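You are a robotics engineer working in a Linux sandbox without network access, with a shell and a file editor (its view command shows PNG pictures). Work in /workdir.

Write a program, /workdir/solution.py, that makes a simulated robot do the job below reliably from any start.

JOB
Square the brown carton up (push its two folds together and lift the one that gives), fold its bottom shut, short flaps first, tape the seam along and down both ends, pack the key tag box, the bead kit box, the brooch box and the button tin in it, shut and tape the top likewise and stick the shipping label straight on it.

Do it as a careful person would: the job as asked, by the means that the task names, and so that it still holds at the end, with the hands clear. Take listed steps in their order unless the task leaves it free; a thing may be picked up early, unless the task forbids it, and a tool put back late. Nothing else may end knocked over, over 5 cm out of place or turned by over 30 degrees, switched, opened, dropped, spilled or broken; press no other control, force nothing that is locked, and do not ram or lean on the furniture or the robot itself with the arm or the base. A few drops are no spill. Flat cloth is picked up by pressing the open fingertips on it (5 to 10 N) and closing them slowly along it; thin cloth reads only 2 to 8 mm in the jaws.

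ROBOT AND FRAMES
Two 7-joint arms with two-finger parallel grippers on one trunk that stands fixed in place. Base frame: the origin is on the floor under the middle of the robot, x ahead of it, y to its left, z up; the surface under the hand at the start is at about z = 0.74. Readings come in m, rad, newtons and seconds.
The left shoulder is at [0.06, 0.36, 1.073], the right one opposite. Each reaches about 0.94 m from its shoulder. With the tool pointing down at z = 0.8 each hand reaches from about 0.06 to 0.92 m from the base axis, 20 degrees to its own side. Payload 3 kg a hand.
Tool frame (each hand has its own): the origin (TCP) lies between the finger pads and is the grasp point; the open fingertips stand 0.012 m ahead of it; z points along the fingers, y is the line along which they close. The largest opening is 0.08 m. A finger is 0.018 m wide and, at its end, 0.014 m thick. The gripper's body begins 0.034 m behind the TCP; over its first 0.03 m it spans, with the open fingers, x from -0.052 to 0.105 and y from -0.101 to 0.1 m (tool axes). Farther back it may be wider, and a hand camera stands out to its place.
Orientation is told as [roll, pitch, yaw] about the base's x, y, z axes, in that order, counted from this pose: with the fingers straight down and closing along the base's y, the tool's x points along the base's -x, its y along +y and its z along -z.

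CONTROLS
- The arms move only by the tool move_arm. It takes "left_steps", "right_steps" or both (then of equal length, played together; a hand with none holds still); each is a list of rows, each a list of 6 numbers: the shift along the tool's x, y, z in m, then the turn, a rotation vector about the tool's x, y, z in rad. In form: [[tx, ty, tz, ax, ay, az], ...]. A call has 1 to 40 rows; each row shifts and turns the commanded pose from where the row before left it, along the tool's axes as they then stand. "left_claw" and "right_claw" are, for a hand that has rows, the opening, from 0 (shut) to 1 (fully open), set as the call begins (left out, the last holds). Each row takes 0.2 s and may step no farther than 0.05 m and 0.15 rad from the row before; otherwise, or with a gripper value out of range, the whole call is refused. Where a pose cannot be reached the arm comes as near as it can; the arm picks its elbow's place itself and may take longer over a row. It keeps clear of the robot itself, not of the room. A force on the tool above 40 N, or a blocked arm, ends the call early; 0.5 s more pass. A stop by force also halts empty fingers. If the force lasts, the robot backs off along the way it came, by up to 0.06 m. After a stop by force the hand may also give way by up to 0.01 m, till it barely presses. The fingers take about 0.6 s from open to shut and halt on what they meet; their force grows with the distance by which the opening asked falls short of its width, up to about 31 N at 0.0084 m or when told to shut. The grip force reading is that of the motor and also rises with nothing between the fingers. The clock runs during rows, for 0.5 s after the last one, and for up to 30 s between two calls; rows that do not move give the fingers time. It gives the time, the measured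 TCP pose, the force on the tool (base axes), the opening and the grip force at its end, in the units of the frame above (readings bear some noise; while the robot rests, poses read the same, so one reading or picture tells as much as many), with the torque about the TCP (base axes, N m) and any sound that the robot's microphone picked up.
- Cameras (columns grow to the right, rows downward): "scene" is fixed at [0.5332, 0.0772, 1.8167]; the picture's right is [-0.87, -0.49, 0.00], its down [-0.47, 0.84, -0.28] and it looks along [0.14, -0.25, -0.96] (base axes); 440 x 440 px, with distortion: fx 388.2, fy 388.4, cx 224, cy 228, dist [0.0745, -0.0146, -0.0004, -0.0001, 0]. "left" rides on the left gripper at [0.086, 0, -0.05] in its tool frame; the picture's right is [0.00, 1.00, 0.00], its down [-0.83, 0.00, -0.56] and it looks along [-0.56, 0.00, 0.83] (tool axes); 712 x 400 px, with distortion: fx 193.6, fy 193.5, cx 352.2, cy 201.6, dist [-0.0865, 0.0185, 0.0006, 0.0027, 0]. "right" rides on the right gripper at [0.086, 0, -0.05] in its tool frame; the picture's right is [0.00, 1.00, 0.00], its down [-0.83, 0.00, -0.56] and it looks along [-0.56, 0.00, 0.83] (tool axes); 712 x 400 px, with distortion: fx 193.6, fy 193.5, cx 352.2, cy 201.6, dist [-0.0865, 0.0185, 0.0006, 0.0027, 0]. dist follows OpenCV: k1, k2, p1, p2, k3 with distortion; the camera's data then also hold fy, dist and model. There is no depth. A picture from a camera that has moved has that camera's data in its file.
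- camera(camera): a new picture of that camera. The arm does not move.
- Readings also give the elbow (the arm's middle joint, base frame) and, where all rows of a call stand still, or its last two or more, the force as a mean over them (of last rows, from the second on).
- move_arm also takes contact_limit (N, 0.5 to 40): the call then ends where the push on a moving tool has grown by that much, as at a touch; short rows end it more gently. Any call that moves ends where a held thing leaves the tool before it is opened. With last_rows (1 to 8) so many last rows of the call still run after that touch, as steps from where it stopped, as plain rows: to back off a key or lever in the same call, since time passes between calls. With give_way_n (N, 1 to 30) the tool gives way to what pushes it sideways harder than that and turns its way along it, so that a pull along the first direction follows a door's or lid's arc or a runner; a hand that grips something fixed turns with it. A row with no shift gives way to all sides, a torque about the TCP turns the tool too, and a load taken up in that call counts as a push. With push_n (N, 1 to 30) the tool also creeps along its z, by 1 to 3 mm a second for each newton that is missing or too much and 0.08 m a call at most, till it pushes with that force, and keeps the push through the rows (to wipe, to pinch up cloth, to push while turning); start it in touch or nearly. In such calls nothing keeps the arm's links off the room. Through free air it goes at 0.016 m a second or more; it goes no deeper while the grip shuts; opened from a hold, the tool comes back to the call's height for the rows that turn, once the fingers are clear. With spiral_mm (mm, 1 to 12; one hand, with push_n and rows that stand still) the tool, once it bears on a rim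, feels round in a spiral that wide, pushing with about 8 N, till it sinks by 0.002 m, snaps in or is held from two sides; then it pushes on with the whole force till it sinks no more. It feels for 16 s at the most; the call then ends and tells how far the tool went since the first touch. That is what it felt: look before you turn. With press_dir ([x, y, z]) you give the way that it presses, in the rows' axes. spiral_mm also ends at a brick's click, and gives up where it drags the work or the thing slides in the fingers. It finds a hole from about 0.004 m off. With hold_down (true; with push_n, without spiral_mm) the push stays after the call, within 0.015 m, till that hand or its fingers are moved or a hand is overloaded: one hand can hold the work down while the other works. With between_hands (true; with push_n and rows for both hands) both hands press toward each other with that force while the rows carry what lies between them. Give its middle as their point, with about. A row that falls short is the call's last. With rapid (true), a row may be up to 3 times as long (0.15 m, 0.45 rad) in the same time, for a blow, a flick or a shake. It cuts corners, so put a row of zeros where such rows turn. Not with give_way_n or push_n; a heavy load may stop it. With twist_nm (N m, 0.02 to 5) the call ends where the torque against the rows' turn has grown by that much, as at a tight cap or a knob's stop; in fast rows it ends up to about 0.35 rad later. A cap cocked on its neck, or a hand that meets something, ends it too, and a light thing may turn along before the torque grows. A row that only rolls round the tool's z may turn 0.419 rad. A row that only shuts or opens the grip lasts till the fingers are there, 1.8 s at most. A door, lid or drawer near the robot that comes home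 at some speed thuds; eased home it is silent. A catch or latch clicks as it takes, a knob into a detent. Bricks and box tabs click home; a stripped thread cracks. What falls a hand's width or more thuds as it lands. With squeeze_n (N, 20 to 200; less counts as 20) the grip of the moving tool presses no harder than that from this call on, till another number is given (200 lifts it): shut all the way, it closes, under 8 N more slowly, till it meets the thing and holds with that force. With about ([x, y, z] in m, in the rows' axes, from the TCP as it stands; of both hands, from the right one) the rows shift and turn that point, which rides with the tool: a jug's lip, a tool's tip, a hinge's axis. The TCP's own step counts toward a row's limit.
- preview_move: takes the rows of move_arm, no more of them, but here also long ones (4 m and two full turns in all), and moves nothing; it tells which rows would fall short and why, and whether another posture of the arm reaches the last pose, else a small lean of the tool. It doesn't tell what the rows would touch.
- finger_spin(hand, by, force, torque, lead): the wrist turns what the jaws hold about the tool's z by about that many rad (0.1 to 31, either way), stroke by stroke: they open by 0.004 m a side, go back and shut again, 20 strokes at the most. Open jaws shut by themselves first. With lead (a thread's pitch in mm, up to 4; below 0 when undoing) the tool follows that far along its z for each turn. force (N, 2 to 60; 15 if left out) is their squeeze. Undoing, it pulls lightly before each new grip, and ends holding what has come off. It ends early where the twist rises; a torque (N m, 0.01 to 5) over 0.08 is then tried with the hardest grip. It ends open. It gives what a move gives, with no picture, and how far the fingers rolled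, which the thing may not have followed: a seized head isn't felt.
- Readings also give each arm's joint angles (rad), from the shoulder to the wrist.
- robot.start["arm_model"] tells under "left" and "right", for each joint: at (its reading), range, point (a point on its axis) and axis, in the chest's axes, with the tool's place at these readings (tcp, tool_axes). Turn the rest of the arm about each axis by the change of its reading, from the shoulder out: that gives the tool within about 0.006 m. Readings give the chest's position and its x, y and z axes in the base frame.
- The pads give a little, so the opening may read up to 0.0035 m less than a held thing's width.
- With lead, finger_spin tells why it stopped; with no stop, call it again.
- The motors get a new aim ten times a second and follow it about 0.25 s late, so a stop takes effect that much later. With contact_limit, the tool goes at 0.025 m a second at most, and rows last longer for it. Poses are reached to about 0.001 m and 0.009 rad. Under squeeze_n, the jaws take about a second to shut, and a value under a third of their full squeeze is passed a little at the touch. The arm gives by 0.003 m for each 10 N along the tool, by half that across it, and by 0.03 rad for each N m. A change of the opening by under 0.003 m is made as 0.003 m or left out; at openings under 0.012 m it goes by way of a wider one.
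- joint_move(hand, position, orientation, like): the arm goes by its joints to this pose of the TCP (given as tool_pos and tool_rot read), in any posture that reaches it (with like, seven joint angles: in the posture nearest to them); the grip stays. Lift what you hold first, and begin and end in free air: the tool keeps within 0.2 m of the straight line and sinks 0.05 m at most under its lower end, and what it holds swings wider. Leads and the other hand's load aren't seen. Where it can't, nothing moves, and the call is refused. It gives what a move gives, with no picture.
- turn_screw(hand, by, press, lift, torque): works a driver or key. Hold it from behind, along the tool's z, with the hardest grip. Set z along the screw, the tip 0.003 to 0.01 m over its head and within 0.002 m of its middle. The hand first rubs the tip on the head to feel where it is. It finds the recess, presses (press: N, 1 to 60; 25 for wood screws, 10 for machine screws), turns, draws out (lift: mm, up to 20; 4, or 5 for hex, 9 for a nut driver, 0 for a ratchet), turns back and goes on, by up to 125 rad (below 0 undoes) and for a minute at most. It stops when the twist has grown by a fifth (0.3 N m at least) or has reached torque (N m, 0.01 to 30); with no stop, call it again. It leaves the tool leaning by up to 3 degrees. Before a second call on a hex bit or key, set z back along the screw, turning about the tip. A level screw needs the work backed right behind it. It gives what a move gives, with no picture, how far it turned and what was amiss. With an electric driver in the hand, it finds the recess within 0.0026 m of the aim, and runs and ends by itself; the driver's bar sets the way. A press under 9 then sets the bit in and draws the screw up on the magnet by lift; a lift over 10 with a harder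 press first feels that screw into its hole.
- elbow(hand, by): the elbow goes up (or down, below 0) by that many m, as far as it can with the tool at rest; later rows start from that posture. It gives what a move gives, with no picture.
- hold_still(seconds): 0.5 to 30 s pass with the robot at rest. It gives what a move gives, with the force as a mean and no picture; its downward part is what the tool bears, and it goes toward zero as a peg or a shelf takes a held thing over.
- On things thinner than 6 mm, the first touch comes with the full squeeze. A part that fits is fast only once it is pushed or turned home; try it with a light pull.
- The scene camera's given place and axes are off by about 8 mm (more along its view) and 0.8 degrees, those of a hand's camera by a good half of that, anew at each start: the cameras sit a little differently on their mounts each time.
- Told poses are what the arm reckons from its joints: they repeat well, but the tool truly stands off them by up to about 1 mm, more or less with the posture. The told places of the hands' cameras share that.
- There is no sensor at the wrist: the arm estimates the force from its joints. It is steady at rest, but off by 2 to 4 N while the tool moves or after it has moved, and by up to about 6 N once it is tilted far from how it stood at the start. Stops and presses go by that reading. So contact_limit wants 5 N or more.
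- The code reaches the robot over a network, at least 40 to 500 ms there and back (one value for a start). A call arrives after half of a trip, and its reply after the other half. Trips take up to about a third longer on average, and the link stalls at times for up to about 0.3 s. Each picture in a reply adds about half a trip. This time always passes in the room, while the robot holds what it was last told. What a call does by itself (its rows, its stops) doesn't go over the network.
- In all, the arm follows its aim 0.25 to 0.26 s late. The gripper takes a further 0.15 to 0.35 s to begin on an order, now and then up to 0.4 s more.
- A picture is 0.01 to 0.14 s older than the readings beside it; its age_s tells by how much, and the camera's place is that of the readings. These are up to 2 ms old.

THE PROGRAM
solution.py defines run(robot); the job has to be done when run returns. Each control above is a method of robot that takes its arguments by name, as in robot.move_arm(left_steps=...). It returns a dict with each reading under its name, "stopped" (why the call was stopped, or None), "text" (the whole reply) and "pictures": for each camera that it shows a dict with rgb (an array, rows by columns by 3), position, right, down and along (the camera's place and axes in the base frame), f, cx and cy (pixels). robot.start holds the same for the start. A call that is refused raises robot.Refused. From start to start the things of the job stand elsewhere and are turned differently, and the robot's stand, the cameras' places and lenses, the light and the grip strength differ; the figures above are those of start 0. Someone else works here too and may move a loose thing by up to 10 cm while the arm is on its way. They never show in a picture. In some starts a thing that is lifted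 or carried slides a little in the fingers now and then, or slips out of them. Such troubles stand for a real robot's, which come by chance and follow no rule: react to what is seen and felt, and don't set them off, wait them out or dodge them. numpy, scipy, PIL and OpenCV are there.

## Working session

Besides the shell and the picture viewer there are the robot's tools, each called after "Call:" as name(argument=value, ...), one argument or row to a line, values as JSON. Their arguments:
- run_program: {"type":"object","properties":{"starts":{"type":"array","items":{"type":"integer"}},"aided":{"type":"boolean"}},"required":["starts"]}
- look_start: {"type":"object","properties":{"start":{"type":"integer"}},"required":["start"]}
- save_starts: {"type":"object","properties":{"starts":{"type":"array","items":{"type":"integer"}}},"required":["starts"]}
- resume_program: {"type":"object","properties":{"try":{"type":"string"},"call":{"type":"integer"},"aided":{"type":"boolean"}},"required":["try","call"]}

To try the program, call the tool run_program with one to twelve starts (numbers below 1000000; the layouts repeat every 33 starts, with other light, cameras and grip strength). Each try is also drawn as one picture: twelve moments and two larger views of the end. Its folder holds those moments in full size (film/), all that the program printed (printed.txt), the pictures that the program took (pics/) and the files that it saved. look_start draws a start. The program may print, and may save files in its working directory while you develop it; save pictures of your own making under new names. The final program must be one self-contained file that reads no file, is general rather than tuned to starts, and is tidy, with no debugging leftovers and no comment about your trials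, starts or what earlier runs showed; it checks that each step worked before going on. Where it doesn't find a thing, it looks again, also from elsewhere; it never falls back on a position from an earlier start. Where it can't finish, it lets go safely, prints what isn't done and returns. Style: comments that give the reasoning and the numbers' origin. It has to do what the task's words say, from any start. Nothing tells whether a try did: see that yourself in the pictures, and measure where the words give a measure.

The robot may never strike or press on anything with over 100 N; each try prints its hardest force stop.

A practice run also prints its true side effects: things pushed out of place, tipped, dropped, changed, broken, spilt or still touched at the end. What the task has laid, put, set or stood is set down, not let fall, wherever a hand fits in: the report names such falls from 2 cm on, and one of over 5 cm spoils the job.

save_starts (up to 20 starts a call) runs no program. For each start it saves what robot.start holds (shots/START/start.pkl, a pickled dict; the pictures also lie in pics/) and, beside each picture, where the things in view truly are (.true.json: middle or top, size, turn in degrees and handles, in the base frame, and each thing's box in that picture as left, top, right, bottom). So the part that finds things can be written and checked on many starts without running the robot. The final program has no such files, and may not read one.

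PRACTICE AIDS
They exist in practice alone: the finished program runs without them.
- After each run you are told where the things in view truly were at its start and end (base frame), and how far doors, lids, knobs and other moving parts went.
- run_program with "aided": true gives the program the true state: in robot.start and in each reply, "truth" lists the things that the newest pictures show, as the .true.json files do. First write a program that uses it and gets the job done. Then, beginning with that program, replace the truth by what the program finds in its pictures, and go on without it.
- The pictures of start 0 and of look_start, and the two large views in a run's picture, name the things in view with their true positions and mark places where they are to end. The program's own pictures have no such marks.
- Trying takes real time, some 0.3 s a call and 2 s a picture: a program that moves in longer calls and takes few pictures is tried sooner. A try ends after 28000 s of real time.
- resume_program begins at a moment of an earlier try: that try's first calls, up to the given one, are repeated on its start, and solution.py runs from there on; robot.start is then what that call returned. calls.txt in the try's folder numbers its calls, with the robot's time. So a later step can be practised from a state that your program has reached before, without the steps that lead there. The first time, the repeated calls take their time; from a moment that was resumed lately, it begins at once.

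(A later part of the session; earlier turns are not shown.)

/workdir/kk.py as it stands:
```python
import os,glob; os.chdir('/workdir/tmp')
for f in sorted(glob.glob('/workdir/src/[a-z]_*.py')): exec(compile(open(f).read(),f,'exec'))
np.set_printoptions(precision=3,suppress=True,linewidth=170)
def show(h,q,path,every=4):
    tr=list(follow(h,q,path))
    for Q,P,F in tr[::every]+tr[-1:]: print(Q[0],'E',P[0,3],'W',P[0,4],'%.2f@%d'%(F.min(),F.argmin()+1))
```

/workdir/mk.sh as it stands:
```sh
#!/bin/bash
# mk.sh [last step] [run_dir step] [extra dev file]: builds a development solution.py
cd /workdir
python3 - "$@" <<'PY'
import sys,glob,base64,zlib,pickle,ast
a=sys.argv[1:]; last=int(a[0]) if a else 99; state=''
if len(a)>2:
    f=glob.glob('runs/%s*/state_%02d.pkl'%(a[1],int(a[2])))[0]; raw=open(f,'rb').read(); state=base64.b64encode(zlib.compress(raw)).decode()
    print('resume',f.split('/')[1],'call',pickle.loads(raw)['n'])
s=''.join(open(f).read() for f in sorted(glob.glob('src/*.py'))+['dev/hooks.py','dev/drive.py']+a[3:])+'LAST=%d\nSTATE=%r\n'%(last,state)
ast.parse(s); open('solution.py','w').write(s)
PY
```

```bash
cd /workdir; sed -n 401,800p src/e_job.py
```

```text
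            self.spin(WORK_YAW - heading(self.box[:3, 0]))
            goal = rolled(level(*self.site, TABLE + SIDE, WORK_YAW), 90)
            self.roll(rolled(self.box, 180), raised(goal, 0.002), -0.02)
            self.box, self.bottom, self.flaps = goal, 90, np.zeros(4)
            self.measure_box()
        if self.box[2, 2] < 0.5:
            goal = level(*self.site, ON_BOTTOM, WORK_YAW)
            self.roll(self.box, raised(goal, 0.003), 0.035)
            self.box = goal
            self.measure_box()

    def fold(self):
        self.retire('left')
        for number, flap in enumerate(FLAPS):
            # The short flaps must lie under the long ones, and those must be alike, or pressing them shifts the box.
            short = FLAPS[flap][0]
            for tries in count():
                if self.flaps[number] >= (72 if short else 36):
                    break
                if tries == 3:
                    raise Trouble('the %s flap does not stay down' % flap)
                self.arms.prepare('right', [flap_pose(self.box, flap, angle) for angle in (0, 45, 90, 0)])
                # A flap that hasn't been bent yet stands more truly upright than it can be measured.
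                self.stroke(flap, self.flaps[number] * (abs(self.flaps[number]) > 9))
                if short:
                    self.crease(flap)
                self.measure_box(['right'])

    def stroke(self, flap, first):
        """Presses on a flap's edge and takes it round till it lies level. It springs half of the way back."""
        path, move = [flap_pose(self.box, flap, angle) for angle in sweep(first, 90, 6)], self.arms.move
        move({'right': raised(path[0], 0.02)}, opening={'right': 0 if FLAPS[flap][0] else 0.05})
        move({'right': path[0]}, step=0.01)
        self.expect([flap], 45)
        # A flap that has been bent the other way needs time to take the new bend.
        move({'right': path[1:]}, step=0.012, dwell=20 * bool(first))
        back = [flap_pose(self.box, flap, angle) for angle in (78, 66, 54, 42, 30)]
        move({'right': back + [raised(back[-1], 0.025)]}, step=0.02)

    def crease(self, flap):
        """Bends a short flap far into the box and pinches its crease, so that it stays down under the long ones."""
        def on_face(angles):
            # The inner finger presses, first with its outer edge and then with its inner one; the other passes the wall.
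            return [flap_pose(self.box, flap, angle, *((0.042, 0.036) if angle <= 90 else (0.028, 0.022)))
                    for angle in angles]
        move, first = self.arms.move, on_face([30])[0]
        move({'right': [raised(first, 0.05), first]}, opening={'right': 0.044}, step=0.02)
        move({'right': on_face([*sweep(36, 90, 9), 100, 110, 120])}, step=0.012)
        if self.arms.force('right')[2] > 20:
            raise Trouble('a finger has come down on the rim')
        self.flaps[list(FLAPS).index(flap)] = 88
        with suppress(Slipped):     # the flap passes between the fingers, which feels like a thing that is lost
            move({'right': raised(flap_pose(self.box, flap, 90, 0.0033), -0.0165)}, opening={'right': 0.012})
        self.robot.hold_still(seconds=5)
        move({'right': on_face([120])}, opening={'right': 0.044}, dwell=1)
        move({'right': on_face([100, 80, 60])}, step=0.02)

    def spin(self, by):
        """Slides the box round between both hands. They take it by its ends or its sides, as their range allows."""
        for _ in range(6):
            if abs(by) < 4:
                return
            yaw = heading(self.box[:3, 0])
            first = wrap(yaw - np.mean(SPIN_RANGE) + 5 * np.sign(by), 90) + np.mean(SPIN_RANGE) - 5 * np.sign(by)
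            reach = SIDE if round((first - yaw) / 90) % 2 else END
            part = np.clip(first + by, *SPIN_RANGE) - first
            way = [level(*(self.box[:2, 3] + share * (self.site - self.box[:2, 3])), self.box[2, 3], first + share * part)
                   for share in sweep(0, 1, 6 / abs(part))]

            def both(frames, beyond, height=0.):
                return {hand: [raised(spin_pose(hand, frame, reach + beyond), height) for frame in frames] for hand in HANDS}
            self.arms.prepare_all({hand: both(way[:1], 0.04, 0.1)[hand] + both(way, 0)[hand] for hand in HANDS}, self.site)
            self.arms.move(both(way[:1], 0.01, 0.07), opening={hand: 0.06 for hand in HANDS})
            self.arms.move(both(way[:1], 0.01), step=0.012)
            self.arms.move(both(way[:1], -0.005), step=0.005)
            self.arms.move(both(way, -0.005), step=0.02, spin=6)
            self.arms.move(both(way[-1:], 0.01), step=0.01)
            self.arms.move(both(way[-1:], 0.015, 0.07), step=0.015)
            # The box's x stays toward the right hand, so a half turn swaps the flaps' names.
            self.box = level(*way[-1][:3, 3], wrap(yaw + part + 90, 180) - 90)
            if abs(wrap(yaw + part + 90)) > 90:
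                self.flaps = self.flaps[[1, 0, 3, 2]]
            by -= part + wrap(heading(self.measure_box()[:3, 0]) - yaw - part, 180)
        raise Trouble('the carton does not turn')

    # ------------------------------------------------------------ tape

    def tape(self):
        """The wrist can't take the gun round both corners, so each half is taped from its own end, overlapping."""
        if self.gun_state != 'at home':
            self.fetch_gun()
            self.measure_box()
        for tries in count():
            bare = [hand for hand in HANDS if not taped(self.views.values(), self.box, OUTWARD[hand])]
            if not bare:
                return
            if tries == 3:
                raise Trouble('the tape does not hold')
            self.spin(TAPE_YAW - heading(self.box[:3, 0]) - 180 * ('right' not in bare))
            self.arms.prepare('right', [raised(self.gun, 0.17) @ GUN_GRIP, self.gun @ GUN_GRIP])
            self.arms.prepare('left', [hold_pose(self.box, 0.08), hold_pose(self.box, 0)])
            self.arms.move({'left': hold_pose(self.box, 0.07)}, opening={'left': 0.08})
            self.arms.move({'left': hold_pose(self.box, -0.007)}, step=0.008)
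            self.take_gun()
            self.run_tape()
            self.put_gun()
            self.arms.move({'left': hold_pose(self.box, 0.07)}, step=0.015)
            self.retire('left')
            self.measure_box(['right'])

    def ways_to_tape(self, gun):
        """The gun is lifted, swung round over free table and tipped on its edge on the way to the box."""
        work = tape_way(self.box)
        ways = [[raised(gun, 0.27), level(0.7, -0.45, 1.08, heading(gun[:3, 0]) + by),
                 raised(work[0], max(0, 1.05 - (work[0] @ GUN_GRIP)[2, 3]))] for by in (-70, -35, 0, 30, 60)]
        return [[T @ GUN_GRIP for T in way + work + way[::-1]] for way in ways]

    def take_gun(self):
        """Takes the gun up and brings it over the box's end, by the easiest of the ways."""
        chosen = []

        def plan(gun):
            tool = gun @ GUN_GRIP
            paths = [[raised(tool, 0.17), tool] + way + [tool] for way in self.ways_to_tape(gun)]
            chosen[:] = paths[self.arms.easiest('right', paths)]
            return {'right': chosen}
        gun = self.approach('tape gun', lambda views: find_gun(views, self.table), self.gun, plan)
        if distance(gun, self.gun) > 0.025:
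            self.gun = gun      # someone has given it another place
        self.grip_gun(gun @ GUN_GRIP, 'in use')
        self.arms.move({'right': chosen[2:5]}, step=0.03, spin=6)

    def grip_gun(self, tool, state):
        self.arms.move({'right': backed(tool, 0.06)}, opening={'right': 0.08})
        self.arms.move({'right': tool}, step=0.012)
        self.gun_state = state
        self.arms.grip({'right': 0}, squeeze_n=200)
        if not self.arms.holds('right'):
            raise Trouble('the tape gun is not in the hand')
        self.arms.move({'right': raised(tool, 0.03)}, step=0.01)

    def run_tape(self):
        way, along, arms = [gun @ GUN_GRIP for gun in tape_way(self.box)], self.box[:3, 0], self.arms
        arms.sounds = ''
        # The tape's end takes from about 6 N on, and then the tape is heard coming off the roll.
        for force in (8, 11, 14):
            arms.move({'right': way[:2]}, step=0.02)
            self.feel('right', -along, force, 0.0007, 0.03)
            arms.move({'right': raised(arms.aim['right'], 0.047)}, step=0.005)
            if 'rip' in arms.sounds:
                break
            arms.move({'right': shifted(arms.aim['right'], 0.03 * along)}, step=0.01)
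        else:
            raise Trouble('the tape does not take')
        arms.move({'right': way[2:5]}, step=0.012, spin=5)
        self.feel('right', -UP, 8, 0.0004, 0.02)
        self.expect(FLAPS, 90)
        arms.move({'right': shifted(arms.aim['right'], -along * (END + 0.003))}, step=0.008)
        arms.move({'right': [raised(arms.aim['right'], 0.02), way[-1]]}, step=0.015)

    def put_gun(self):
        """Goes back by a way that the arm can follow from its present posture, or else changes that."""
        arms, tool = self.arms, self.gun @ GUN_GRIP
        ways = [way[-3:] for way in self.ways_to_tape(self.gun)]
        if distance(arms.aim['right'], tool) < 0.3:
            ways = [[raised(tool, max(0.1, arms.aim['right'][2, 3] - tool[2, 3]))]]
        with suppress(Hindered):
            arms.move({'right': max(ways, key=lambda way: arms.ease_now('right', way + [tool]))}, step=0.03, spin=6)
        if angle_between(arms.aim['right'], tool) > 1 or arms.ease_now('right', [tool]) < 0:
            arms.prepare('right', [raised(tool, 0.17), tool])
        arms.move({'right': [raised(tool, 0.1), raised(tool, 0.015)]}, step=0.02)
        self.set_down([raised(tool, -0.002)], 'right')
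        self.gun_state = 'at home'
        arms.move({'right': raised(tool, 0.15)}, opening={'right': 0.05}, step=0.02)

    def fetch_gun(self):
        """Brings the gun back from wherever and however it has fallen, till it is seen lying in its place."""
        arms, near = self.arms, at(self.box, (0.3, 0, 0))[:2]
        # Here it swings round clear of everything, and at this heading the arm can tip it up farthest.
        spare = level(self.front + 0.2, -0.48, TABLE + GUN_MIDDLE, -90)
        self.retire('left')
        for _ in range(8):
            gun = self.locate_gun([near, self.gun[:2, 3], self.site])
            if distance(gun, self.gun) < 0.015 and angle_between(gun, self.gun) < 10:
                self.gun_state = 'at home'
                return
            path = self.way_home(gun, spare)
            if path is None:
                self.rake(gun, unit((spare - gun)[:3, 3] * (1, 1, 0)))
                near = self.arms.aim['right'][:2, 3]
                continue
            arms.prepare('right', path)
            arms.move({'right': path[0]})
            self.grip_gun(path[1], 'astray')
            arms.move({'right': path[2:-2] + [raised(path[-2], 0.02)]}, step=0.025, spin=6)
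            self.set_down([raised(path[-2], -0.015)], 'right')
            near = (path[-2] @ inv(path[1]) @ gun)[:2, 3]
            arms.move({'right': path[-1]}, opening={'right': 0.08}, step=0.01)
        raise Trouble('the tape gun does not come back to its place')

    def locate_gun(self, places):
        """Looks round one place after the other. What is seen far off the pictures' middle is looked at again."""
        for _ in range(6):
            place, *places = places
            views = [self.look({'right': view_pose(vec(*place, TABLE + 0.04), azimuth, 0.46)})[0] for azimuth in (-20, 35, 90)]
            gun = find_fallen_gun(views, self.table)
            if gun is not None and np.linalg.norm(gun[:2, 3] - place) < 0.13:
                return gun
            places = places + [place] if gun is None else [gun[:2, 3]] + places
        raise Trouble('the tape gun is not to be seen')

    def way_home(self, gun, spare):
        """The hand's path with the fallen gun, if there is one. It is carried low unless something is in the way."""
        things = self.leaflet + [(raised(self.box, -FLAP), (END, SIDE, TOP + FLAP)), (pose(), (2, 2, TABLE))]

        def room(tools):
            return clearance(np.vstack([at(T, hand_points(0.08)) for T in tools]), things)

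        def drawback(choice):
            # Best are a flat laying down, a grip near the roll's middle and an upright hand.
            grip, laid = choice
            return laid[2, 3] - 0.1 * laid[2, 2] + 0.3 * np.linalg.norm(grip[:3, 3] - ROLL) + 0.03 * (gun @ grip)[2, 2]
        choices = [(grip, laid) for grip, laid in product(gun_grips(), laying_poses(self.gun, spare))
                   if (laid @ grip)[2, 2] < 0
                   and room([backed(T @ grip, back) for T in (gun, laid) for back in (0, 0.06)]) > 0.003]
        for grip, laid in sorted(choices, key=drawback):
            for height in (max(gun[2, 3], laid[2, 3]) + 0.04, 1.02):
                way = [pose((*place[:2, 3], height), T[:3, :3])
                       for place, T in ((gun, gun), (spare, gun), (spare, laid), (laid, laid))]
                path = [backed(gun @ grip, 0.08)] + [T @ grip for T in [gun, *way, laid]] + [backed(laid @ grip, 0.06)]
                free = min(room(densify(path[2:-2])), clearance(np.vstack([gun_points(T) for T in densify(way)]), things))
                if free > -0.005 and self.arms.ease('right', path) > 0.1:
                    return path
        return None

    def rake(self, gun, way):
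        """Draws the gun nearer by pressing on its roll. A leaning hand reaches 0.13 m farther than an upright one."""
        top = vec(*at(gun, ROLL)[:2], gun_shape(gun)[1][:, 2].max())
        touch = placed(top, leaning(40, unit((top - SHOULDER['right'])[:2])), TIP)
        path = [shifted(touch, 0.06 * (UP + way)), raised(touch, 0.02), raised(touch, 0.005)]
        self.arms.prepare('right', path + [shifted(touch, 0.1 * way)])
        self.arms.move({'right': path}, opening={'right': 0}, step=0.015)
        self.feel('right', -UP, 10, 0.0004, 0.025)
        nearer = shifted(self.arms.aim['right'], 0.1 * way)
        self.arms.move({'right': [nearer, raised(nearer, 0.05)]}, step=0.008)

    # ------------------------------------------------------------ packing

    def bend_near_flap(self, there, back, opening):
        """The left hand takes the near flap along one path and lets it go along the other, while the right
        hand holds the box by pressing on the right flap's edge."""
        move, brace = self.arms.move, [brace_pose(self.box, height) for height in (0.03, 0.004)]
        self.retire('left')
        self.arms.prepare('right', brace)
        move({'right': brace}, opening={'right': 0.07}, step=0.02)
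        self.feel('right', -UP, 20, 0.0004, 0.022)
        self.arms.prepare('left', there + back)
        move({'left': there[0]}, opening={'left': opening}, step=0.03)
        move({'left': there[1:]}, step=0.007, dwell=25)
        move({'left': back}, step=0.015)
        self.retire('left')
        move({'right': brace_pose(self.box, 0.04)}, step=0.015)
        self.measure_box()

    def pack(self):
        if self.goods and self.flaps[3] > -55:
            # Bent to 125 degrees outward, the near flap rests about 70 degrees open.
            out = [opening_pose(self.box, angle) for angle in sweep(self.flaps[3], -125, 7)]
            back = [opening_pose(self.box, angle) for angle in sweep(-125, -75, 7)]
            self.expect(['near'], -72)
            self.bend_near_flap([raised(out[0], 0.025)] + out, back + [raised(back[-1], 0.05)], 0.04)
            if self.flaps[3] > -55:
                raise Trouble('the near flap does not stay open')
        if self.goods:
            self.look_into_box()
        for name, *how in PACKING:
            if name in self.goods:
                self.put_in(name, *how)
                self.look_into_box()
                if name in self.goods:
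                    raise Trouble('the %s is not in the box' % name)
        if self.flaps[3] < -35:
            angles = sweep(self.flaps[3] - 30, 10, 10)
            under = raising_pose(self.box, angles[0], 0.11)
            self.expect(['near'], -17)
            self.bend_near_flap([raised(under, 0.12), under] + [raising_pose(self.box, angle) for angle in angles],
                                [raising_pose(self.box, angle) for angle in sweep(10, -40, 10)]
                                + [raising_pose(self.box, -40, 0.13)], 0)
            if self.flaps[3] < -35:
                raise Trouble('the near flap does not stay up')

    def look_into_box(self):
        """Strikes off the next of the goods if its colour has come into the box. Each shows 600 square mm or more."""
        self.retire('right')
        views = self.look({'left': view_pose(self.box[:3, 3], -55, 0.3, 0)}) + [self.picture('right')]
        if self.see_box(views) is None:
            raise Trouble('the carton is not in its place')
        name, before = next(iter(self.goods)), self.inside
        self.inside = {name: in_box(views[0], self.box, name) for name in self.goods}
        if before and self.inside[name] > before[name] + 250:
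            del self.goods[name]

    def put_in(self, name, offset, lean, y, height):
        def way_in(grasp):
            # It goes down 0.015 m short of the far wall, whose flap stands upright, and on till it touches.
            short = min(y, 0.012)
            tools = [packing_pose(self.box, *place) for place in
                     ((short, 0.24), (short, 0.2), (short, height + 0.004), (y, height), (y, 0.016))]
            spins = range(0, 360, 30 if name == 'button tin' else 180)
            return [min((tool @ level(0, 0, 0, spin) @ grasp for spin in spins), key=lambda T: T[:3, 0] @ self.box[:3, 1])
                    for tool in tools]
        way, move = way_in(self.pick(name, [(offset, 0.012, lean, 0)], way_in)), self.arms.move
        move({'left': [raised(self.arms.aim['left'], way[0][2, 3] - self.arms.aim['left'][2, 3])] + way[:2]}, step=0.03)
        move({'left': raised(way[2], 0.03)}, step=0.015)
        self.set_down(way[2:])
        free = raised(self.arms.aim['left'], 0.015)
        move({'left': [free, raised(way[2], free[2, 3] - way[2][2, 3]), way[1]]}, step=0.015)

    # ------------------------------------------------------------ the label

    def clear_feeder(self):
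        """Turns the box for the label, and slides it out of the way of the hand that takes that off the feeder."""
        needed = np.vstack([at(T, hand_points(0.05)) for slant in SLANTS for T in peel_path(self.label, slant)[:4]])

        def drawback(site):
            box = level(*site, ON_BOTTOM, LABEL_YAW)
            moved = np.vstack([block(T, 0, (END, SIDE, TOP)) for T in densify([self.box, box])]
                              + [at(spin_pose(hand, box, END + 0.01), hand_points(0.06)) for hand in HANDS])
            lack = (self.front + 0.095 - site[0], 0.015 - clearance(needed, [(box, (END, SIDE, TOP))]),
                    0.012 - clearance(moved, self.fixtures()))
            return 10 * np.maximum(lack, 0).sum() + np.linalg.norm(site - (0.59, -0.15))
        self.site = min((vec(x, y) for x in sweep(0.5, 0.66, 0.02) for y in sweep(-0.28, 0.06, 0.02)), key=drawback)
        self.spin(LABEL_YAW - heading(self.box[:3, 0]))

    def stick_label(self):
        if self.label is not None:
            self.clear_feeder()
            self.lay_label()
        self.retire('left')
        self.measure_box(['right'])
        goal = self.box @ LABEL_GOAL
        label = find_stuck_label(list(self.views.values()), goal)
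        self.retire('right')
        if label is None or distance(label, goal) > 0.02 or angle_between(label, goal) > 6:
            raise Trouble('the label does not lie straight on the box')

    def lay_label(self):
        goal, avoid, chosen = self.box @ LABEL_GOAL, [(self.box, (END, SIDE, TOP))], []

        def plan(label):
            paths = [peel_path(label, slant) + lay_path(goal, slant) for slant in SLANTS]
            best = self.arms.easiest('left', paths, avoid, enough=0.3)
            chosen.append(SLANTS[best])
            return {'left': paths[best]}
        self.retire('right')
        self.label = self.approach('label', lambda views: find_label(views, self.table), self.label, plan, avoid)
        move, peel, lay = self.arms.move, peel_path(self.label, chosen[-1]), lay_path(goal, chosen[-1])
        move({'left': peel[:2]}, opening={'left': 0.05}, step=0.02)
        move({'left': peel[2:4]}, step=0.006)
        self.arms.grip({'left': 0}, squeeze_n=200)
        move({'left': peel[4:]}, step=0.006)
        if on_feeder(self.picture('left'), self.label):
            raise Trouble('the label has stayed on the feeder')
        self.label = None
        move({'left': lay[:2]}, step=0.02)
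        move({'left': lay[2:-2]}, step=0.005)
        # The right hand holds the label down while the left one draws its fingers off, and then presses it all on.
        self.arms.prepare('right', [rub_pose(goal, 0.16, 0.06), rub_pose(goal, 0.04, 0)], hand_boxes(lay[-3:]))
        move({'right': rub_pose(goal, 0.16, 0.06)}, opening={'right': 0.04})
        move({'right': [rub_pose(goal, 0.04, 0.03), rub_pose(goal, 0.04, 0.005)]}, step=0.012)
        height = 0.005 - self.feel('right', -UP, 7, 0.0004, 0.02)
        self.arms.grip({'left': 0.012})
        move({'left': lay[-2]}, step=0.004)
        move({'left': lay[-1]}, step=0.015)
        self.retire('left')
        presses = [rub_pose(goal, x, z) for x in sweep(0.02, -0.048, 0.018) for z in (0.012, height, height, 0.012)]
        move({'right': [rub_pose(goal, 0.04, 0.012)] + presses}, step=0.006)


def run(robot):
    job = Job(robot)
    steps = job.steps()
    for number, (name, step) in enumerate(steps):
        if not job.attempt(name, step):
            print('Not done: %s.' % ', '.join(name for name, _ in steps[number:]))
            return
    print('The carton is packed, taped and labelled.')
```

```bash
cd /workdir; cat tmp/mock.py; echo -----; cat tmp/world.py; echo -----; cat dev/drive.py dev/hooks.py; cat lg2.sh; ls runs | tail -30
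```

```text
exec(open('/workdir/kk.py').read())
import pickle,time,sys,json,copy
class Refused(Exception): pass
def capsules(hand,q):
    R,p,pl,d=chain(hand,np.array(q)[None]); R,p,pl,d=R[0],p[0],pl[0],d[0]; T=pose(p,R); s=MIRROR[hand][0]
    w=pl[4]; cr=lambda back,aside:w+s*(aside*d[5]-back*d[4])
    fl=at(T,(0,0,-0.207))
    return {'upper':(pl[0],pl[2],0.065),'elbow':(pl[3]-0.06*d[3],pl[3]+0.06*d[3],0.06),'fore':(pl[3],cr(0.24,0),0.06),'crank':(cr(0.2,0.04),cr(0.05,0.08),0.035),
      'j6':(cr(0,-0.02),cr(0,0.08),0.05),'l6':(w,fl,0.05),'l7':(at(T,(0,0,-0.24)),at(T,(0,0,-0.13)),0.05),'body':(at(T,(0,-0.07,-0.067)),at(T,(0,0.07,-0.067)),0.04),
      'cam':(at(T,(-0.03,0,-0.07)),at(T,(0.09,0,-0.075)),0.025),'fing':(at(T,(0,-0.04,0)),at(T,(0,0.04,0)),0.015)}
S_=np.linspace(0,1,9)[:,None]
def gap(ql,qr):
    A,B=capsules('left',ql),capsules('right',qr)
    PA=np.array([a+(b-a)*S_ for a,b,r in A.values()]); PB=np.array([a+(b-a)*S_ for a,b,r in B.values()])
    D=np.linalg.norm(PA[:,None,:,None]-PB[None,:,None,:],axis=-1).min((2,3))-np.array([c[2] for c in A.values()])[:,None]-np.array([c[2] for c in B.values()])
    i,j=np.unravel_index(D.argmin(),D.shape); return D.min(),list(A)[i],list(B)[j]
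class Mock:
    Refused=Refused
    def __init__(s,now,aim=None,verbose=True):
        s.q={h:np.array(now[h+'_joint angles']) for h in HANDS}; s.w={h:now[h+'_width'] for h in HANDS}; s.verbose=verbose; s.n=0; s.notes=[]; s.tag=''
        s.T={h:s.fk(h) for h in HANDS}; s.start=s.reply(); s.force={h:0 for h in HANDS}
        if aim:
            for h in HANDS: s.q[h]=list(follow(h,s.q[h],[s.T[h],aim[h],aim[h]]))[-1][0][0]; s.T[h]=aim[h]
            s.start=s.reply()
    def fk(s,h):
        R,p,_,_=chain(h,s.q[h][None]); return pose(p[0],R[0])
    def reply(s):
        r=dict(stopped=None,text='',time_s=0)
        for h in HANDS:
            T=s.T[h]; r.update({h+'_tool_pos':T[:3,3],h+'_tool_rot':Rotation.from_matrix(T[:3,:3]@DOWN).as_euler('xyz'),h+'_contact_force':[0,0,0],h+'_width':s.w[h],h+'_gripper_force':0,h+'_joint angles':s.q[h]})
        return r
    def move_arm(s,**k):
        s.n+=1; hs=[h for h in HANDS if h+'_steps' in k]; worst=(9,); free={h:(9,0) for h in hs}
        for i in range(len(k[hs[0]+'_steps'])):
            for h in hs:
                row=np.array(k[h+'_steps'][i]); T=s.T[h]@pose(row[:3],Rotation.from_rotvec(row[3:]).as_matrix())
                for Q,_,f in follow(h,s.q[h],[s.T[h],T]):
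                    f=np.delete(f[0],range(7,11)); free[h]=min(free[h],(f.min(),f.argmin()))
                s.q[h]=np.clip(Q[0],JOINT_LOW,JOINT_HIGH); s.T[h]=T
            worst=min(worst,gap(s.q['left'],s.q['right']))
        for h in hs:
            if h+'_claw' in k: s.w[h]=0.08*k[h+'_claw']
        s.note('move',hs,worst,free); return s.reply()
    def note(s,what,hs,worst,free):
        s.notes.append((s.n,s.tag,what,worst,free))
        if s.verbose: print('#%d'%s.n,what,*['%s %s q%s f%.2f(%d)'%(h[0].upper(),np.round(s.T[h][:3,3],3),np.round(s.q[h],2),*free[h]) for h in hs],'gap %.3f %s/%s'%worst)
    def joint_move(s,hand,position,orientation,like):
        s.n+=1; s.tag=where() if 'where' in globals() else ''; q0=s.q[hand]; s.q[hand]=np.array(like); s.T[hand]=pose(position,Rotation.from_euler('xyz',orientation).as_matrix()@DOWN)
        s.note('joint',[hand],gap(s.q['left'],s.q['right']),{hand:(9,0)}); return s.reply()
    def hold_still(s,seconds): return s.reply()
def resumed(run,step,verbose=True):
    S=pickle.load(open('/workdir/runs/%s/state_%02d.pkl'%(run,step),'rb'))
    job=Job.__new__(Job); job.__dict__.update(S['job']); job.robot=Mock(S['now'],S['aim'],verbose); job.robot.n=S['n']; job.arms=Arms(job.robot); job.arms.fixtures=job.fixtures()
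    job.picture=lambda hand:None; job.see_box=lambda views:job.box; job.feel=lambda *a:0.004; job.views={}
    return job
-----
"""whole job on the kinematic mock: world.py first last seed layouts..."""
import os; os.environ['OMP_NUM_THREADS']=os.environ['OPENBLAS_NUM_THREADS']='1'
exec(open('/workdir/tmp/mock.py').read())
import glob,re,traceback
HAVE={}
for f in sorted(glob.glob('/workdir/runs/*/state_01.pkl')): HAVE[int(re.search(r'start(\d+)',f).group(1))%33]=f.split('/')[3]
JOB=None
def where():
    st=[f for f in traceback.extract_stack() if f.filename=='<string>' and f.name in Job.__dict__ and f.name not in('attempt',)]
    return '<'.join(f.name for f in st[::-1][:2])
class World(Mock):
    def reply(s):
        r=Mock.reply(s); r['text']='heard: rip'
        for h in HANDS: r[h+'_gripper_force']=20*(s.held.get(h,0)>0)
        return r
    held={}
    def move_arm(s,**k):
        s.tag=where(); T0=dict(s.T); r=Mock.move_arm(s,**k); job=JOB
        for h in HANDS:
            if k.get(h+'_claw')==0 and k.get('squeeze_n') and 'label' not in s.tag: s.w[h]=s.held[h]=0.022 if h=='right' else 2*GOODS[s.picking][1][1]
            elif k.get(h+'_claw',0)>0: s.held[h]=0
            if h+'_steps' not in k: continue
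            T=T0[h]; things={'feeder':job.fixtures0[0],**{'leaflet':b for b in job.leaflet},**{n:(p,GOODS[n][1]) for n,p in job.goods.items() if not(h=='left' and n==s.picking)}}
            if 'lay_label' in s.tag and h=='left': del things['feeder']
            if 'gun' not in s.tag and 'tape' not in s.tag: things['gun']=job.fixtures0[1]; things['handle']=job.fixtures0[2]
            if job.box is not None and re.match('pick|put_aside|take_gun|grip_gun|put_gun|look|retire|approach',s.tag): things['box']=(job.box,(END,SIDE,TOP+FLAP*(min(job.flaps)<30)))
            P=[]
            for row in k[h+'_steps']:
                T=T@pose(row[:3],Rotation.from_rotvec(row[3:]).as_matrix()); P.append(at(T,hand_points(s.w[h] if not k.get(h+'_claw')==0 else 0)))
                if s.held.get(h) and h=='right' and 'run_tape' not in s.tag: P.append(gun_points(T@inv(GUN_GRIP)))
            P=np.vstack(P)
            for n,b in things.items():
                c=clearance(P,[b])
                if c<0.003: s.hits.append((s.tag,h[0]+'/'+n,c))
        return s.reply()
def play(layout,first=1,last=10,seed=0,verbose=False):
    global JOB,find_good,find_gun,find_label,taped,in_box,on_feeder,find_stuck_label
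    rng=np.random.default_rng(seed*100+layout)
    S=pickle.load(open('/workdir/runs/%s/state_01.pkl'%HAVE[layout],'rb'))
    job=JOB=Job.__new__(Job); job.__dict__.update(dict(leaflet=[],former=[],inside={},gun_state='at home')); job.__dict__.update(S['job'])
    def jog(T,d,a): return level(*(T[:2,3]+rng.normal(0,d,2)),T[2,3],heading(T[:3,0])+rng.normal(0,a)) if T[2,2]>0.9 else T
    if seed:
        job.goods={n:jog(p,0.002,2) for n,p in job.goods.items()}; job.label=jog(job.label,0.002,1); job.gun=jog(job.gun,0.002,1); job.flat=jog(job.flat,0.002,1)
    R=job.robot=World(S['now'],S['aim'],verbose); R.held={}; R.hits=[]; R.picking=None; job.arms=Arms(R); job.arms.fixtures=job.fixtures0=job.fixtures()
    job.picture=lambda hand:None; job.views={}; job.see_flat=lambda v:job.flat; st=dict(runs=0,put=set(),aside=[])
    def see_box(v): job.box=jog(job.box,0.003*bool(seed),1.5*bool(seed)); return job.box
    job.see_box=see_box
    def feel(hand,direction,force,give,reach): job.arms.move({hand:shifted(job.arms.aim[hand],0.008*direction)}); return 0.008
    job.feel=feel
    find_good=lambda v,t,n:job.goods[n]; find_gun=lambda v,t:job.gun; find_label=lambda v,t:job.label; on_feeder=lambda *a:False; find_stuck_label=lambda v,g:g
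    taped=lambda v,b,end:st['runs']>=2 or st['runs']==1 and end>0
    in_box=lambda v,b,n:1000*(n in st['put'])
    def wrapped(name,before=None,after=None):
        f=getattr(job,name)
        def g(*a,**k):
            if before: before(*a)
            r=f(*a,**k)
            if after: after(*a)
            return r
        setattr(job,name,g)
    wrapped('run_tape',after=lambda:st.update(runs=st['runs']+1)); wrapped('tape',before=lambda:st.update(runs=0))
    wrapped('pick',before=lambda n,*a:setattr(R,'picking',n)); wrapped('put_in',after=lambda n,*a:st['put'].add(n))
    wrapped('put_aside',after=lambda n,*a:(st['aside'].append('%s(%.2f,%.2f)'%(n[:3],*job.goods[n][:2,3])),setattr(R,'picking',None)))
    out=[]; t0=time.time()
    for k,(name,step) in enumerate(job.steps()):
        if k<first or k>last: continue
        R.picking=None
        try: step()
        except Trouble as e: out.append('FAILED %s: %s'%(name,e)); break
    flags={}
    def flag(key,v): flags[key]=min(flags.get(key,9),v)
    for n,tag,what,worst,free in R.notes:
        if worst[0]<0.02: flag('%s gap %s/%s'%(tag if what=='move' else 'joint',*worst[1:]),worst[0])
        for h,(f,i) in free.items():
            if f<0.08: flag('%s %s free(%d)'%(tag,h[0],i),f)
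    for tag,n,c in R.hits: flag('%s %s'%(tag,n),c)
    return '== %d/%d site %s %s %s (%.0fs)'%(layout,seed,np.round(job.site,2),' '.join(st['aside']),' '.join(out),time.time()-t0)+''.join('\n     %s %.3f'%kv for kv in flags.items())
def safe(a):
    try: return play(*a)
    except Exception: return '== %s CRASH %s'%(a,traceback.format_exc()[-700:])
if __name__=='__main__':
    from multiprocessing import Pool
    first,last=map(int,sys.argv[1:3]); seeds=list(map(int,sys.argv[3].split(','))); L=list(map(int,sys.argv[4:])) or sorted(HAVE)
    for r in Pool(os.cpu_count()).imap(safe,[(l,first,last,s) for l in L for s in seeds]): print(r,flush=True)
-----
import base64, zlib, traceback, sys
P=None; RECORD=[]; SUP=[0]; USE_TRUTH=False
def _wrapfit():
    global fit
    f=fit
    def g(*a,**k):
        r=f(*a,**k); SUP[0]=r[1]; return r
    fit=g
_wrapfit()
_picture=Job.picture
def picture(self,hand):
    v=_picture(self,hand); v.n=P.n; v.k=P.k-1; v.truth={n:P.truth[n] for n in P.fresh}; return v
Job.picture=picture
def seen_truth(views):
    T={}
    for v in views: T.update(getattr(v,'truth',{}))
    return T
def record(name,views,args,res):
    RECORD.append(dict(name=name,ordinals=[getattr(v,'k',0) for v in views],pics=[(getattr(v,'n',0),v.hand) for v in views],mounts={h:m.copy() for h,m in views[0].mounts.items()},tables={v.hand:v.table for v in views},args=args,res=res,truth=seen_truth(views)))
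    pickle.dump(RECORD,open('record.pkl','wb'))
def errtext(F,c,yaw,per):
    if F is None: return 'NONE s%.2f'%SUP[0]
    return 'e %.1f %.1f %.1f s%.2f'%(*(1000*(F[:2,3]-np.array(c[:2]))),wrap(heading(F[:3,0])-yaw,per),SUP[0])
def rigid(fname,truthof):
    f=globals()[fname]
    def g(views,table,*a,**k):
        F=f(views,table,*a,**k); t=truthof(seen_truth(views),*a); record(fname,views,(a,k),F)
        log('  SEE#%d'%P.n,fname[5:],*a,'at',None if F is None else np.round(np.r_[F[:2,3],heading(F[:3,0])],3),errtext(F,*t) if t else 's%.2f'%SUP[0])
        return F
    globals()[fname]=g
def t_flat(T):
    if 'brown carton' in T: t=T['brown carton']; return at(level(*t['centre'],t['yaw']),(0.075,0,0)),t['yaw'],360
def t_named(n,add=0,per=360):
    return lambda T:(T[n]['centre'],T[n]['yaw']+add,per) if n in T else None
rigid('find_flat',t_flat); rigid('find_gun',t_named('red tape gun')); rigid('find_label',t_named('shipping label',90))
rigid('find_good',lambda T,n:t_named(n,90*('brooch' in n),180 if 'tin' not in n else 1e-3)(T))
_ffg=find_fallen_gun
def find_fallen_gun(views,table):
    F=_ffg(views,table); record('find_fallen_gun',views,(table,),F); t=seen_truth(views).get('red tape gun')
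    log('  SEE#%d'%P.n,'fallen','NONE' if F is None else '%s ypr %s'%(fmt(np.round(F[:3,3],3)),fmt(np.round(Rotation.from_matrix(F[:3,:3]).as_euler('ZYX',degrees=True)))),'s%.2f'%SUP[0],'true',t and (t['centre'],t['yaw'],t['tilt']))
    return F
_way_home=Job.way_home
def way_home(self,gun,turning):
    p=_way_home(self,gun,turning)
    if p is None: log('  PLAN none')
    else:
        g=inv(gun)@p[1]; L=inv(self.gun)@p[-2]@inv(g); log('  PLAN grip',np.round(g[:3,3],3),'z',np.round(g[:3,2],2),'laid ypr',np.round(Rotation.from_matrix(L[:3,:3]).as_euler('ZYX',degrees=True)))
    return p
Job.way_home=way_home
def t_box(T,guess):
    c={n:np.array(T[n]['centre']) for n in ('brown carton','back wall','left wall','right wall') if n in T}
    if 'brown carton' in c and 'back wall' in c: m=(c['brown carton']+c['back wall'])/2
    elif 'left wall' in c and 'right wall' in c: m=(c['left wall']+c['right wall'])/2
    else: return None
    u=np.array(T['back wall']['pivot'])-c['back wall'] if 'back wall' in T else turn(UP,T['brown carton']['yaw'])[:,0] if 'brown carton' in T else c['right wall']-c['left wall']
    g=heading(guess[:3,0]); B=level(*m,g+wrap(heading(u)-g,180)); fl={}
    for n,t in T.items():
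        if n.endswith('flap'):
            p=at(inv(B),t['pivot'])
            if p[2]>0.03: fl[max(FLAPS,key=lambda f:np.dot(FLAPS[f],p[:2]/(END,SIDE)))]=t['now']
    walls=[T[n]['now'] for n in ('left wall','back wall','right wall') if n in T]
    return B,[fl.get(f,np.nan) for f in FLAPS],walls
_find_carton=find_carton
def find_carton(views,frame_of,guess,upper,lower):
    res=_find_carton(views,frame_of,guess,upper,lower); t=t_box(seen_truth(views),guess); lying=frame_of(guess,0)[2,2]<0.5
    record('find_carton',views,(lying,guess,np.array(upper),lower),res); upper=upper[0]
    out='NONE s%.2f'%SUP[0] if res is None else 'at %s skew %.0f flaps %s'%(fmt(np.round(np.r_[res[0][:2,3],heading(res[0][:3,0])],3)),res[1],fmt(np.round(res[2])))
    if t:
        B,fl,walls=t; out+=' '+errtext(None if res is None else res[0],B[:3,3],heading(B[:3,0]),180)+' true z%.3f %s walls %s'%(B[2,3],fmt(np.round(fl)),fmt(np.round(walls)))
        if USE_TRUTH:
            good=level(*B[:2,3],guess[2,3],heading(B[:3,0]))
            if res is None or distance(res[0],good)>0.004 or angle_between(res[0],good)>3: out+=' USED TRUTH'; res=(good,0,np.array(upper,float))
            if not lying: res=(res[0],res[1],np.where(np.isfinite(fl),fl,upper))
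    elif res is not None: out+=' s%.2f'%SUP[0]
    log('  SEE#%d'%P.n,'tube' if lying else 'box',out)
    return res
def logged(fname,text):
    f=globals()[fname]
    def g(view,*a):
        r=f(view,*a); V=[view] if isinstance(view,View) else list(view); record(fname,V,a,r); log('  CHECK#%d'%P.n,fname,text(view,r,*a)); return r
    globals()[fname]=g
def _t(views,r,box,end):
    points = at(box, [[(end * x, y, TOP) for x in sweep(0, 0.1, 0.01)] for y in (-0.008, 0.008, -0.05, 0.05)])
    reds = [view.read(view.tint[..., 0], view.pixels(points)) for view in views]
    return '%d %s share %.2f'%(end,r,np.any([red[:2] > red[2:] + 0.07 for red in reds], 0).mean())
logged('taped',_t)
logged('in_box',lambda view,r,box,name:'%s %d'%(name[:4],r))
logged('on_feeder',lambda view,r,label:'%s %.2f'%(r,np.nanmedian(view.read(view.light,view.pixels(at(label,[[(x,y,0) for x in sweep(-0.02,0.05,0.005)] for y in sweep(-0.03,0.03,0.005)]))))))
logged('find_stuck_label',lambda V,r,goal:'NONE s%.2f'%SUP[0] if r is None else 'off %s %.1f s%.2f'%(fmt(np.round((inv(goal)@r)[:2,3],3)),heading((inv(goal)@r)[:3,0]),SUP[0]))
_run_tape=Job.run_tape
def gun_in_hand(self,tag):
    P.camera(camera='right')
    if 'red tape gun' in P.fresh:
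        t=P.truth['red tape gun']; G=self.arms.measured('right')@inv(GUN_GRIP)
        log('  INHAND#%d'%P.n,tag,np.round(1000*at(inv(G),t['centre']),1),'tilt',t['tilt'],'told %.1f'%np.degrees(np.arccos(G[2,2])))
def run_tape(self):
    gun_in_hand(self,'before'); _run_tape(self); gun_in_hand(self,'after')
Job.run_tape=run_tape
def save_state(job,k):
    d={n:v for n,v in job.__dict__.items() if n not in ('robot','arms','views')}
    pickle.dump(dict(job=d,tables=[v.table for v in job.views.values()],aim=job.arms.aim,now={k:v for k,v in job.arms.now.items() if k not in('pictures','truth')},n=P.n,step=k),open('state_%02d.pkl'%k,'wb'))
def restore(robot):
    global P
    S=pickle.loads(zlib.decompress(base64.b64decode(STATE))) if STATE else None
    P=Proxy(robot,S['n'] if S else 0)
    if S:
        job=Job.__new__(Job); job.__dict__.update(dict(leaflet=[],former=[],inside={},gun_state='at home')); job.__dict__.update(S['job']); job.robot=P; P.start=S['now']; job.arms=Arms(P); job.arms.aim=S['aim']; job.arms.fixtures=job.fixtures() if S['step'] else []
        job.views={h:type('V',(),dict(table=t)) for h,t in zip(HANDS,S['tables'])}
        for h in HANDS: job.picture(h)
    else: job=Job(P)
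    return job,S
def run(robot):
    job,S=restore(robot)
    for k,(name,step) in enumerate(job.steps()):
        if S and k<S['step'] or k>LAST: continue
        save_state(job,k); log('STEP',k,name,'call',P.n,'t%.0f'%job.arms.now['time_s'],'site',job.site)
        def watched():
            try: step()
            except Exception as e:
                log('FAILED',name,repr(e)[:120],' < '.join('%s:%d'%(f.name,f.lineno) for f in traceback.extract_tb(e.__traceback__)[::-1][:5])); P.tell('scene'); FAILS.extend([k]*(not isinstance(e,Slipped)))
                if FAILS.count(k)>=GIVE_UP or not isinstance(e,Trouble): raise SystemError(repr(e)[:100])
                raise
        try:
            if not job.attempt(name,watched): log('GAVE UP'); return
        except SystemError as e:
            log('GAVE UP'); print('GAVE UP',name,e); return
        if k==0: log('  mounts',*[np.round(m*(1e3,1e3,1e3,57.3,57.3,57.3),2) for m in job.mounts.values()],'front %.3f'%job.front,*[np.round(np.r_[at(F,(-.15,0,-.2))[:2],h[1]],3) for F,h in job.leaflet])
    save_state(job,min(k,LAST)+1); log('DONE t%.0f'%job.arms.now['time_s'])
FAILS=[]; GIVE_UP=3
def print(*a,**k):
    import builtins
    builtins.print(*([x[:110] if isinstance(x,str) else x for x in a] if 'file' not in k else a),**k)
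import pickle, json, time
LOG=open('log.txt','a')
def fmt(x):
    if isinstance(x,np.ndarray): return '['+' '.join(('%.4f'%v).rstrip('0').rstrip('.') for v in x.ravel())+']'
    if isinstance(x,float): return '%.4g'%x
    return str(x)
def log(*a):
    print(*[fmt(x) for x in a],file=LOG); LOG.flush()
class Proxy:
    """logs each call"""
    def __init__(s,robot,base=0):
        s.r=robot; s.start=robot.start; s.Refused=robot.Refused; s.n=base; s.k=0; s.truth={}; s.fresh=[]; s.note(robot.start); s.quiet=False
    def note(s,r):
        if r.get('truth') is not None:
            s.fresh=[t['name'].replace('brown carton ','') for t in r['truth']]
            for n,t in zip(s.fresh,r['truth']): s.truth[n]=t
    def __getattr__(s,name):
        def f(**kw):
            try: r=getattr(s.r,name)(**kw)
            except s.Refused as e:
                log('  REFUSED',name,str(e)[:200]); s.n+=1; raise
            s.n+=1
            if name=='camera': s.k+=1; s.note(r); return r
            if name=='preview_move': return r
            hs=[h for h in HANDS if h+'_steps' in kw or kw.get('hand')==h]
            out='#%d t%.0f %s'%(s.n,r['time_s'],'' if name=='move_arm' else name)
            for h in hs:
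                out+=' %s %s F%s w%.4f'%(h[0].upper(),fmt(np.round(r[h+'_tool_pos'],3)),fmt(np.round(r[h+'_contact_force'],1)),r[h+'_width'])
                if name=='joint_move': out+=' q'+fmt(np.round(r[h+'_joint angles'],2))
            extra=[l for l in r['text'].split('\n') if l and not l.startswith(('time_s','left','right','chest','stops so far'))]
            log(out,('>> '+' | '.join(extra)[:200]) if extra else '')
            return r
        return f
    def tell(s,c='scene',tag=''):
        s.camera(camera=c); T=s.truth; out=[]
        for n in s.fresh:
            if 'now' in T[n]: out.append('%s=%.0f'%(''.join(w[0] for w in n.split()),T[n]['now']))
        out.sort()
        for n in ('brown carton','red tape gun'):
            if n in s.fresh: out.append('%s %s yaw %s tilt %s'%(n.split()[-1],T[n]['centre'],T[n]['yaw'],T[n]['tilt']))
        log('  TRUTH#%d'%s.n,tag,' '.join(out))
#!/bin/bash
# short report of the latest run
N=$(ls /workdir/runs | sort | tail -1 | cut -d_ -f1)
for R in /workdir/runs/${N}_start*; do echo "== $R"; grep -E "FAIL|DONE|GAVE|REF|thud|passed its|stuck_label|on_feeder|NONE|None" $R/log.txt | cut -c1-${1:-170}; grep in_box $R/log.txt | awk '{printf "%s:%s ",$3,$4}'; echo;  grep "CHECK.*taped" $R/log.txt | awk '{printf "%s ",$6}'; echo; grep INHAND $R/log.txt | sed 's/.*\[/[/; s/ told.*//' | tr '\n' ' '; echo; grep -E "^STEP" $R/log.txt | sed 's/.*call //; s/ t.*//' | tr '\n' ' '; echo; done; date
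108_start4
109_start19
109_start4
110_start19
110_start4
111_start0
111_start13
111_start18
111_start22
112_start13
113_start13
114_start18
115_start1
115_start18
115_start2
115_start24
115_start28
115_start3
116_start33
116_start37
116_start38
116_start39
116_start40
116_start41
116_start42
116_start43
116_start44
116_start45
116_start46
116_start47
```

```bash
cd /workdir; sed -i "s/f.filename=='<string>'/f.filename.endswith('e_job.py')/" tmp/world.py; cat kk.py; ./mk.sh 0; (cd tmp; nohup python3 world.py 1 10 0 > w0.txt 2>&1 &)
```

```text
import os,glob; os.chdir('/workdir/tmp')
for f in sorted(glob.glob('/workdir/src/[a-z]_*.py')): exec(compile(open(f).read(),f,'exec'))
np.set_printoptions(precision=3,suppress=True,linewidth=170)
def show(h,q,path,every=4):
    tr=list(follow(h,q,path))
    for Q,P,F in tr[::every]+tr[-1:]: print(Q[0],'E',P[0,3],'W',P[0,4],'%.2f@%d'%(F.min(),F.argmin()+1))
```

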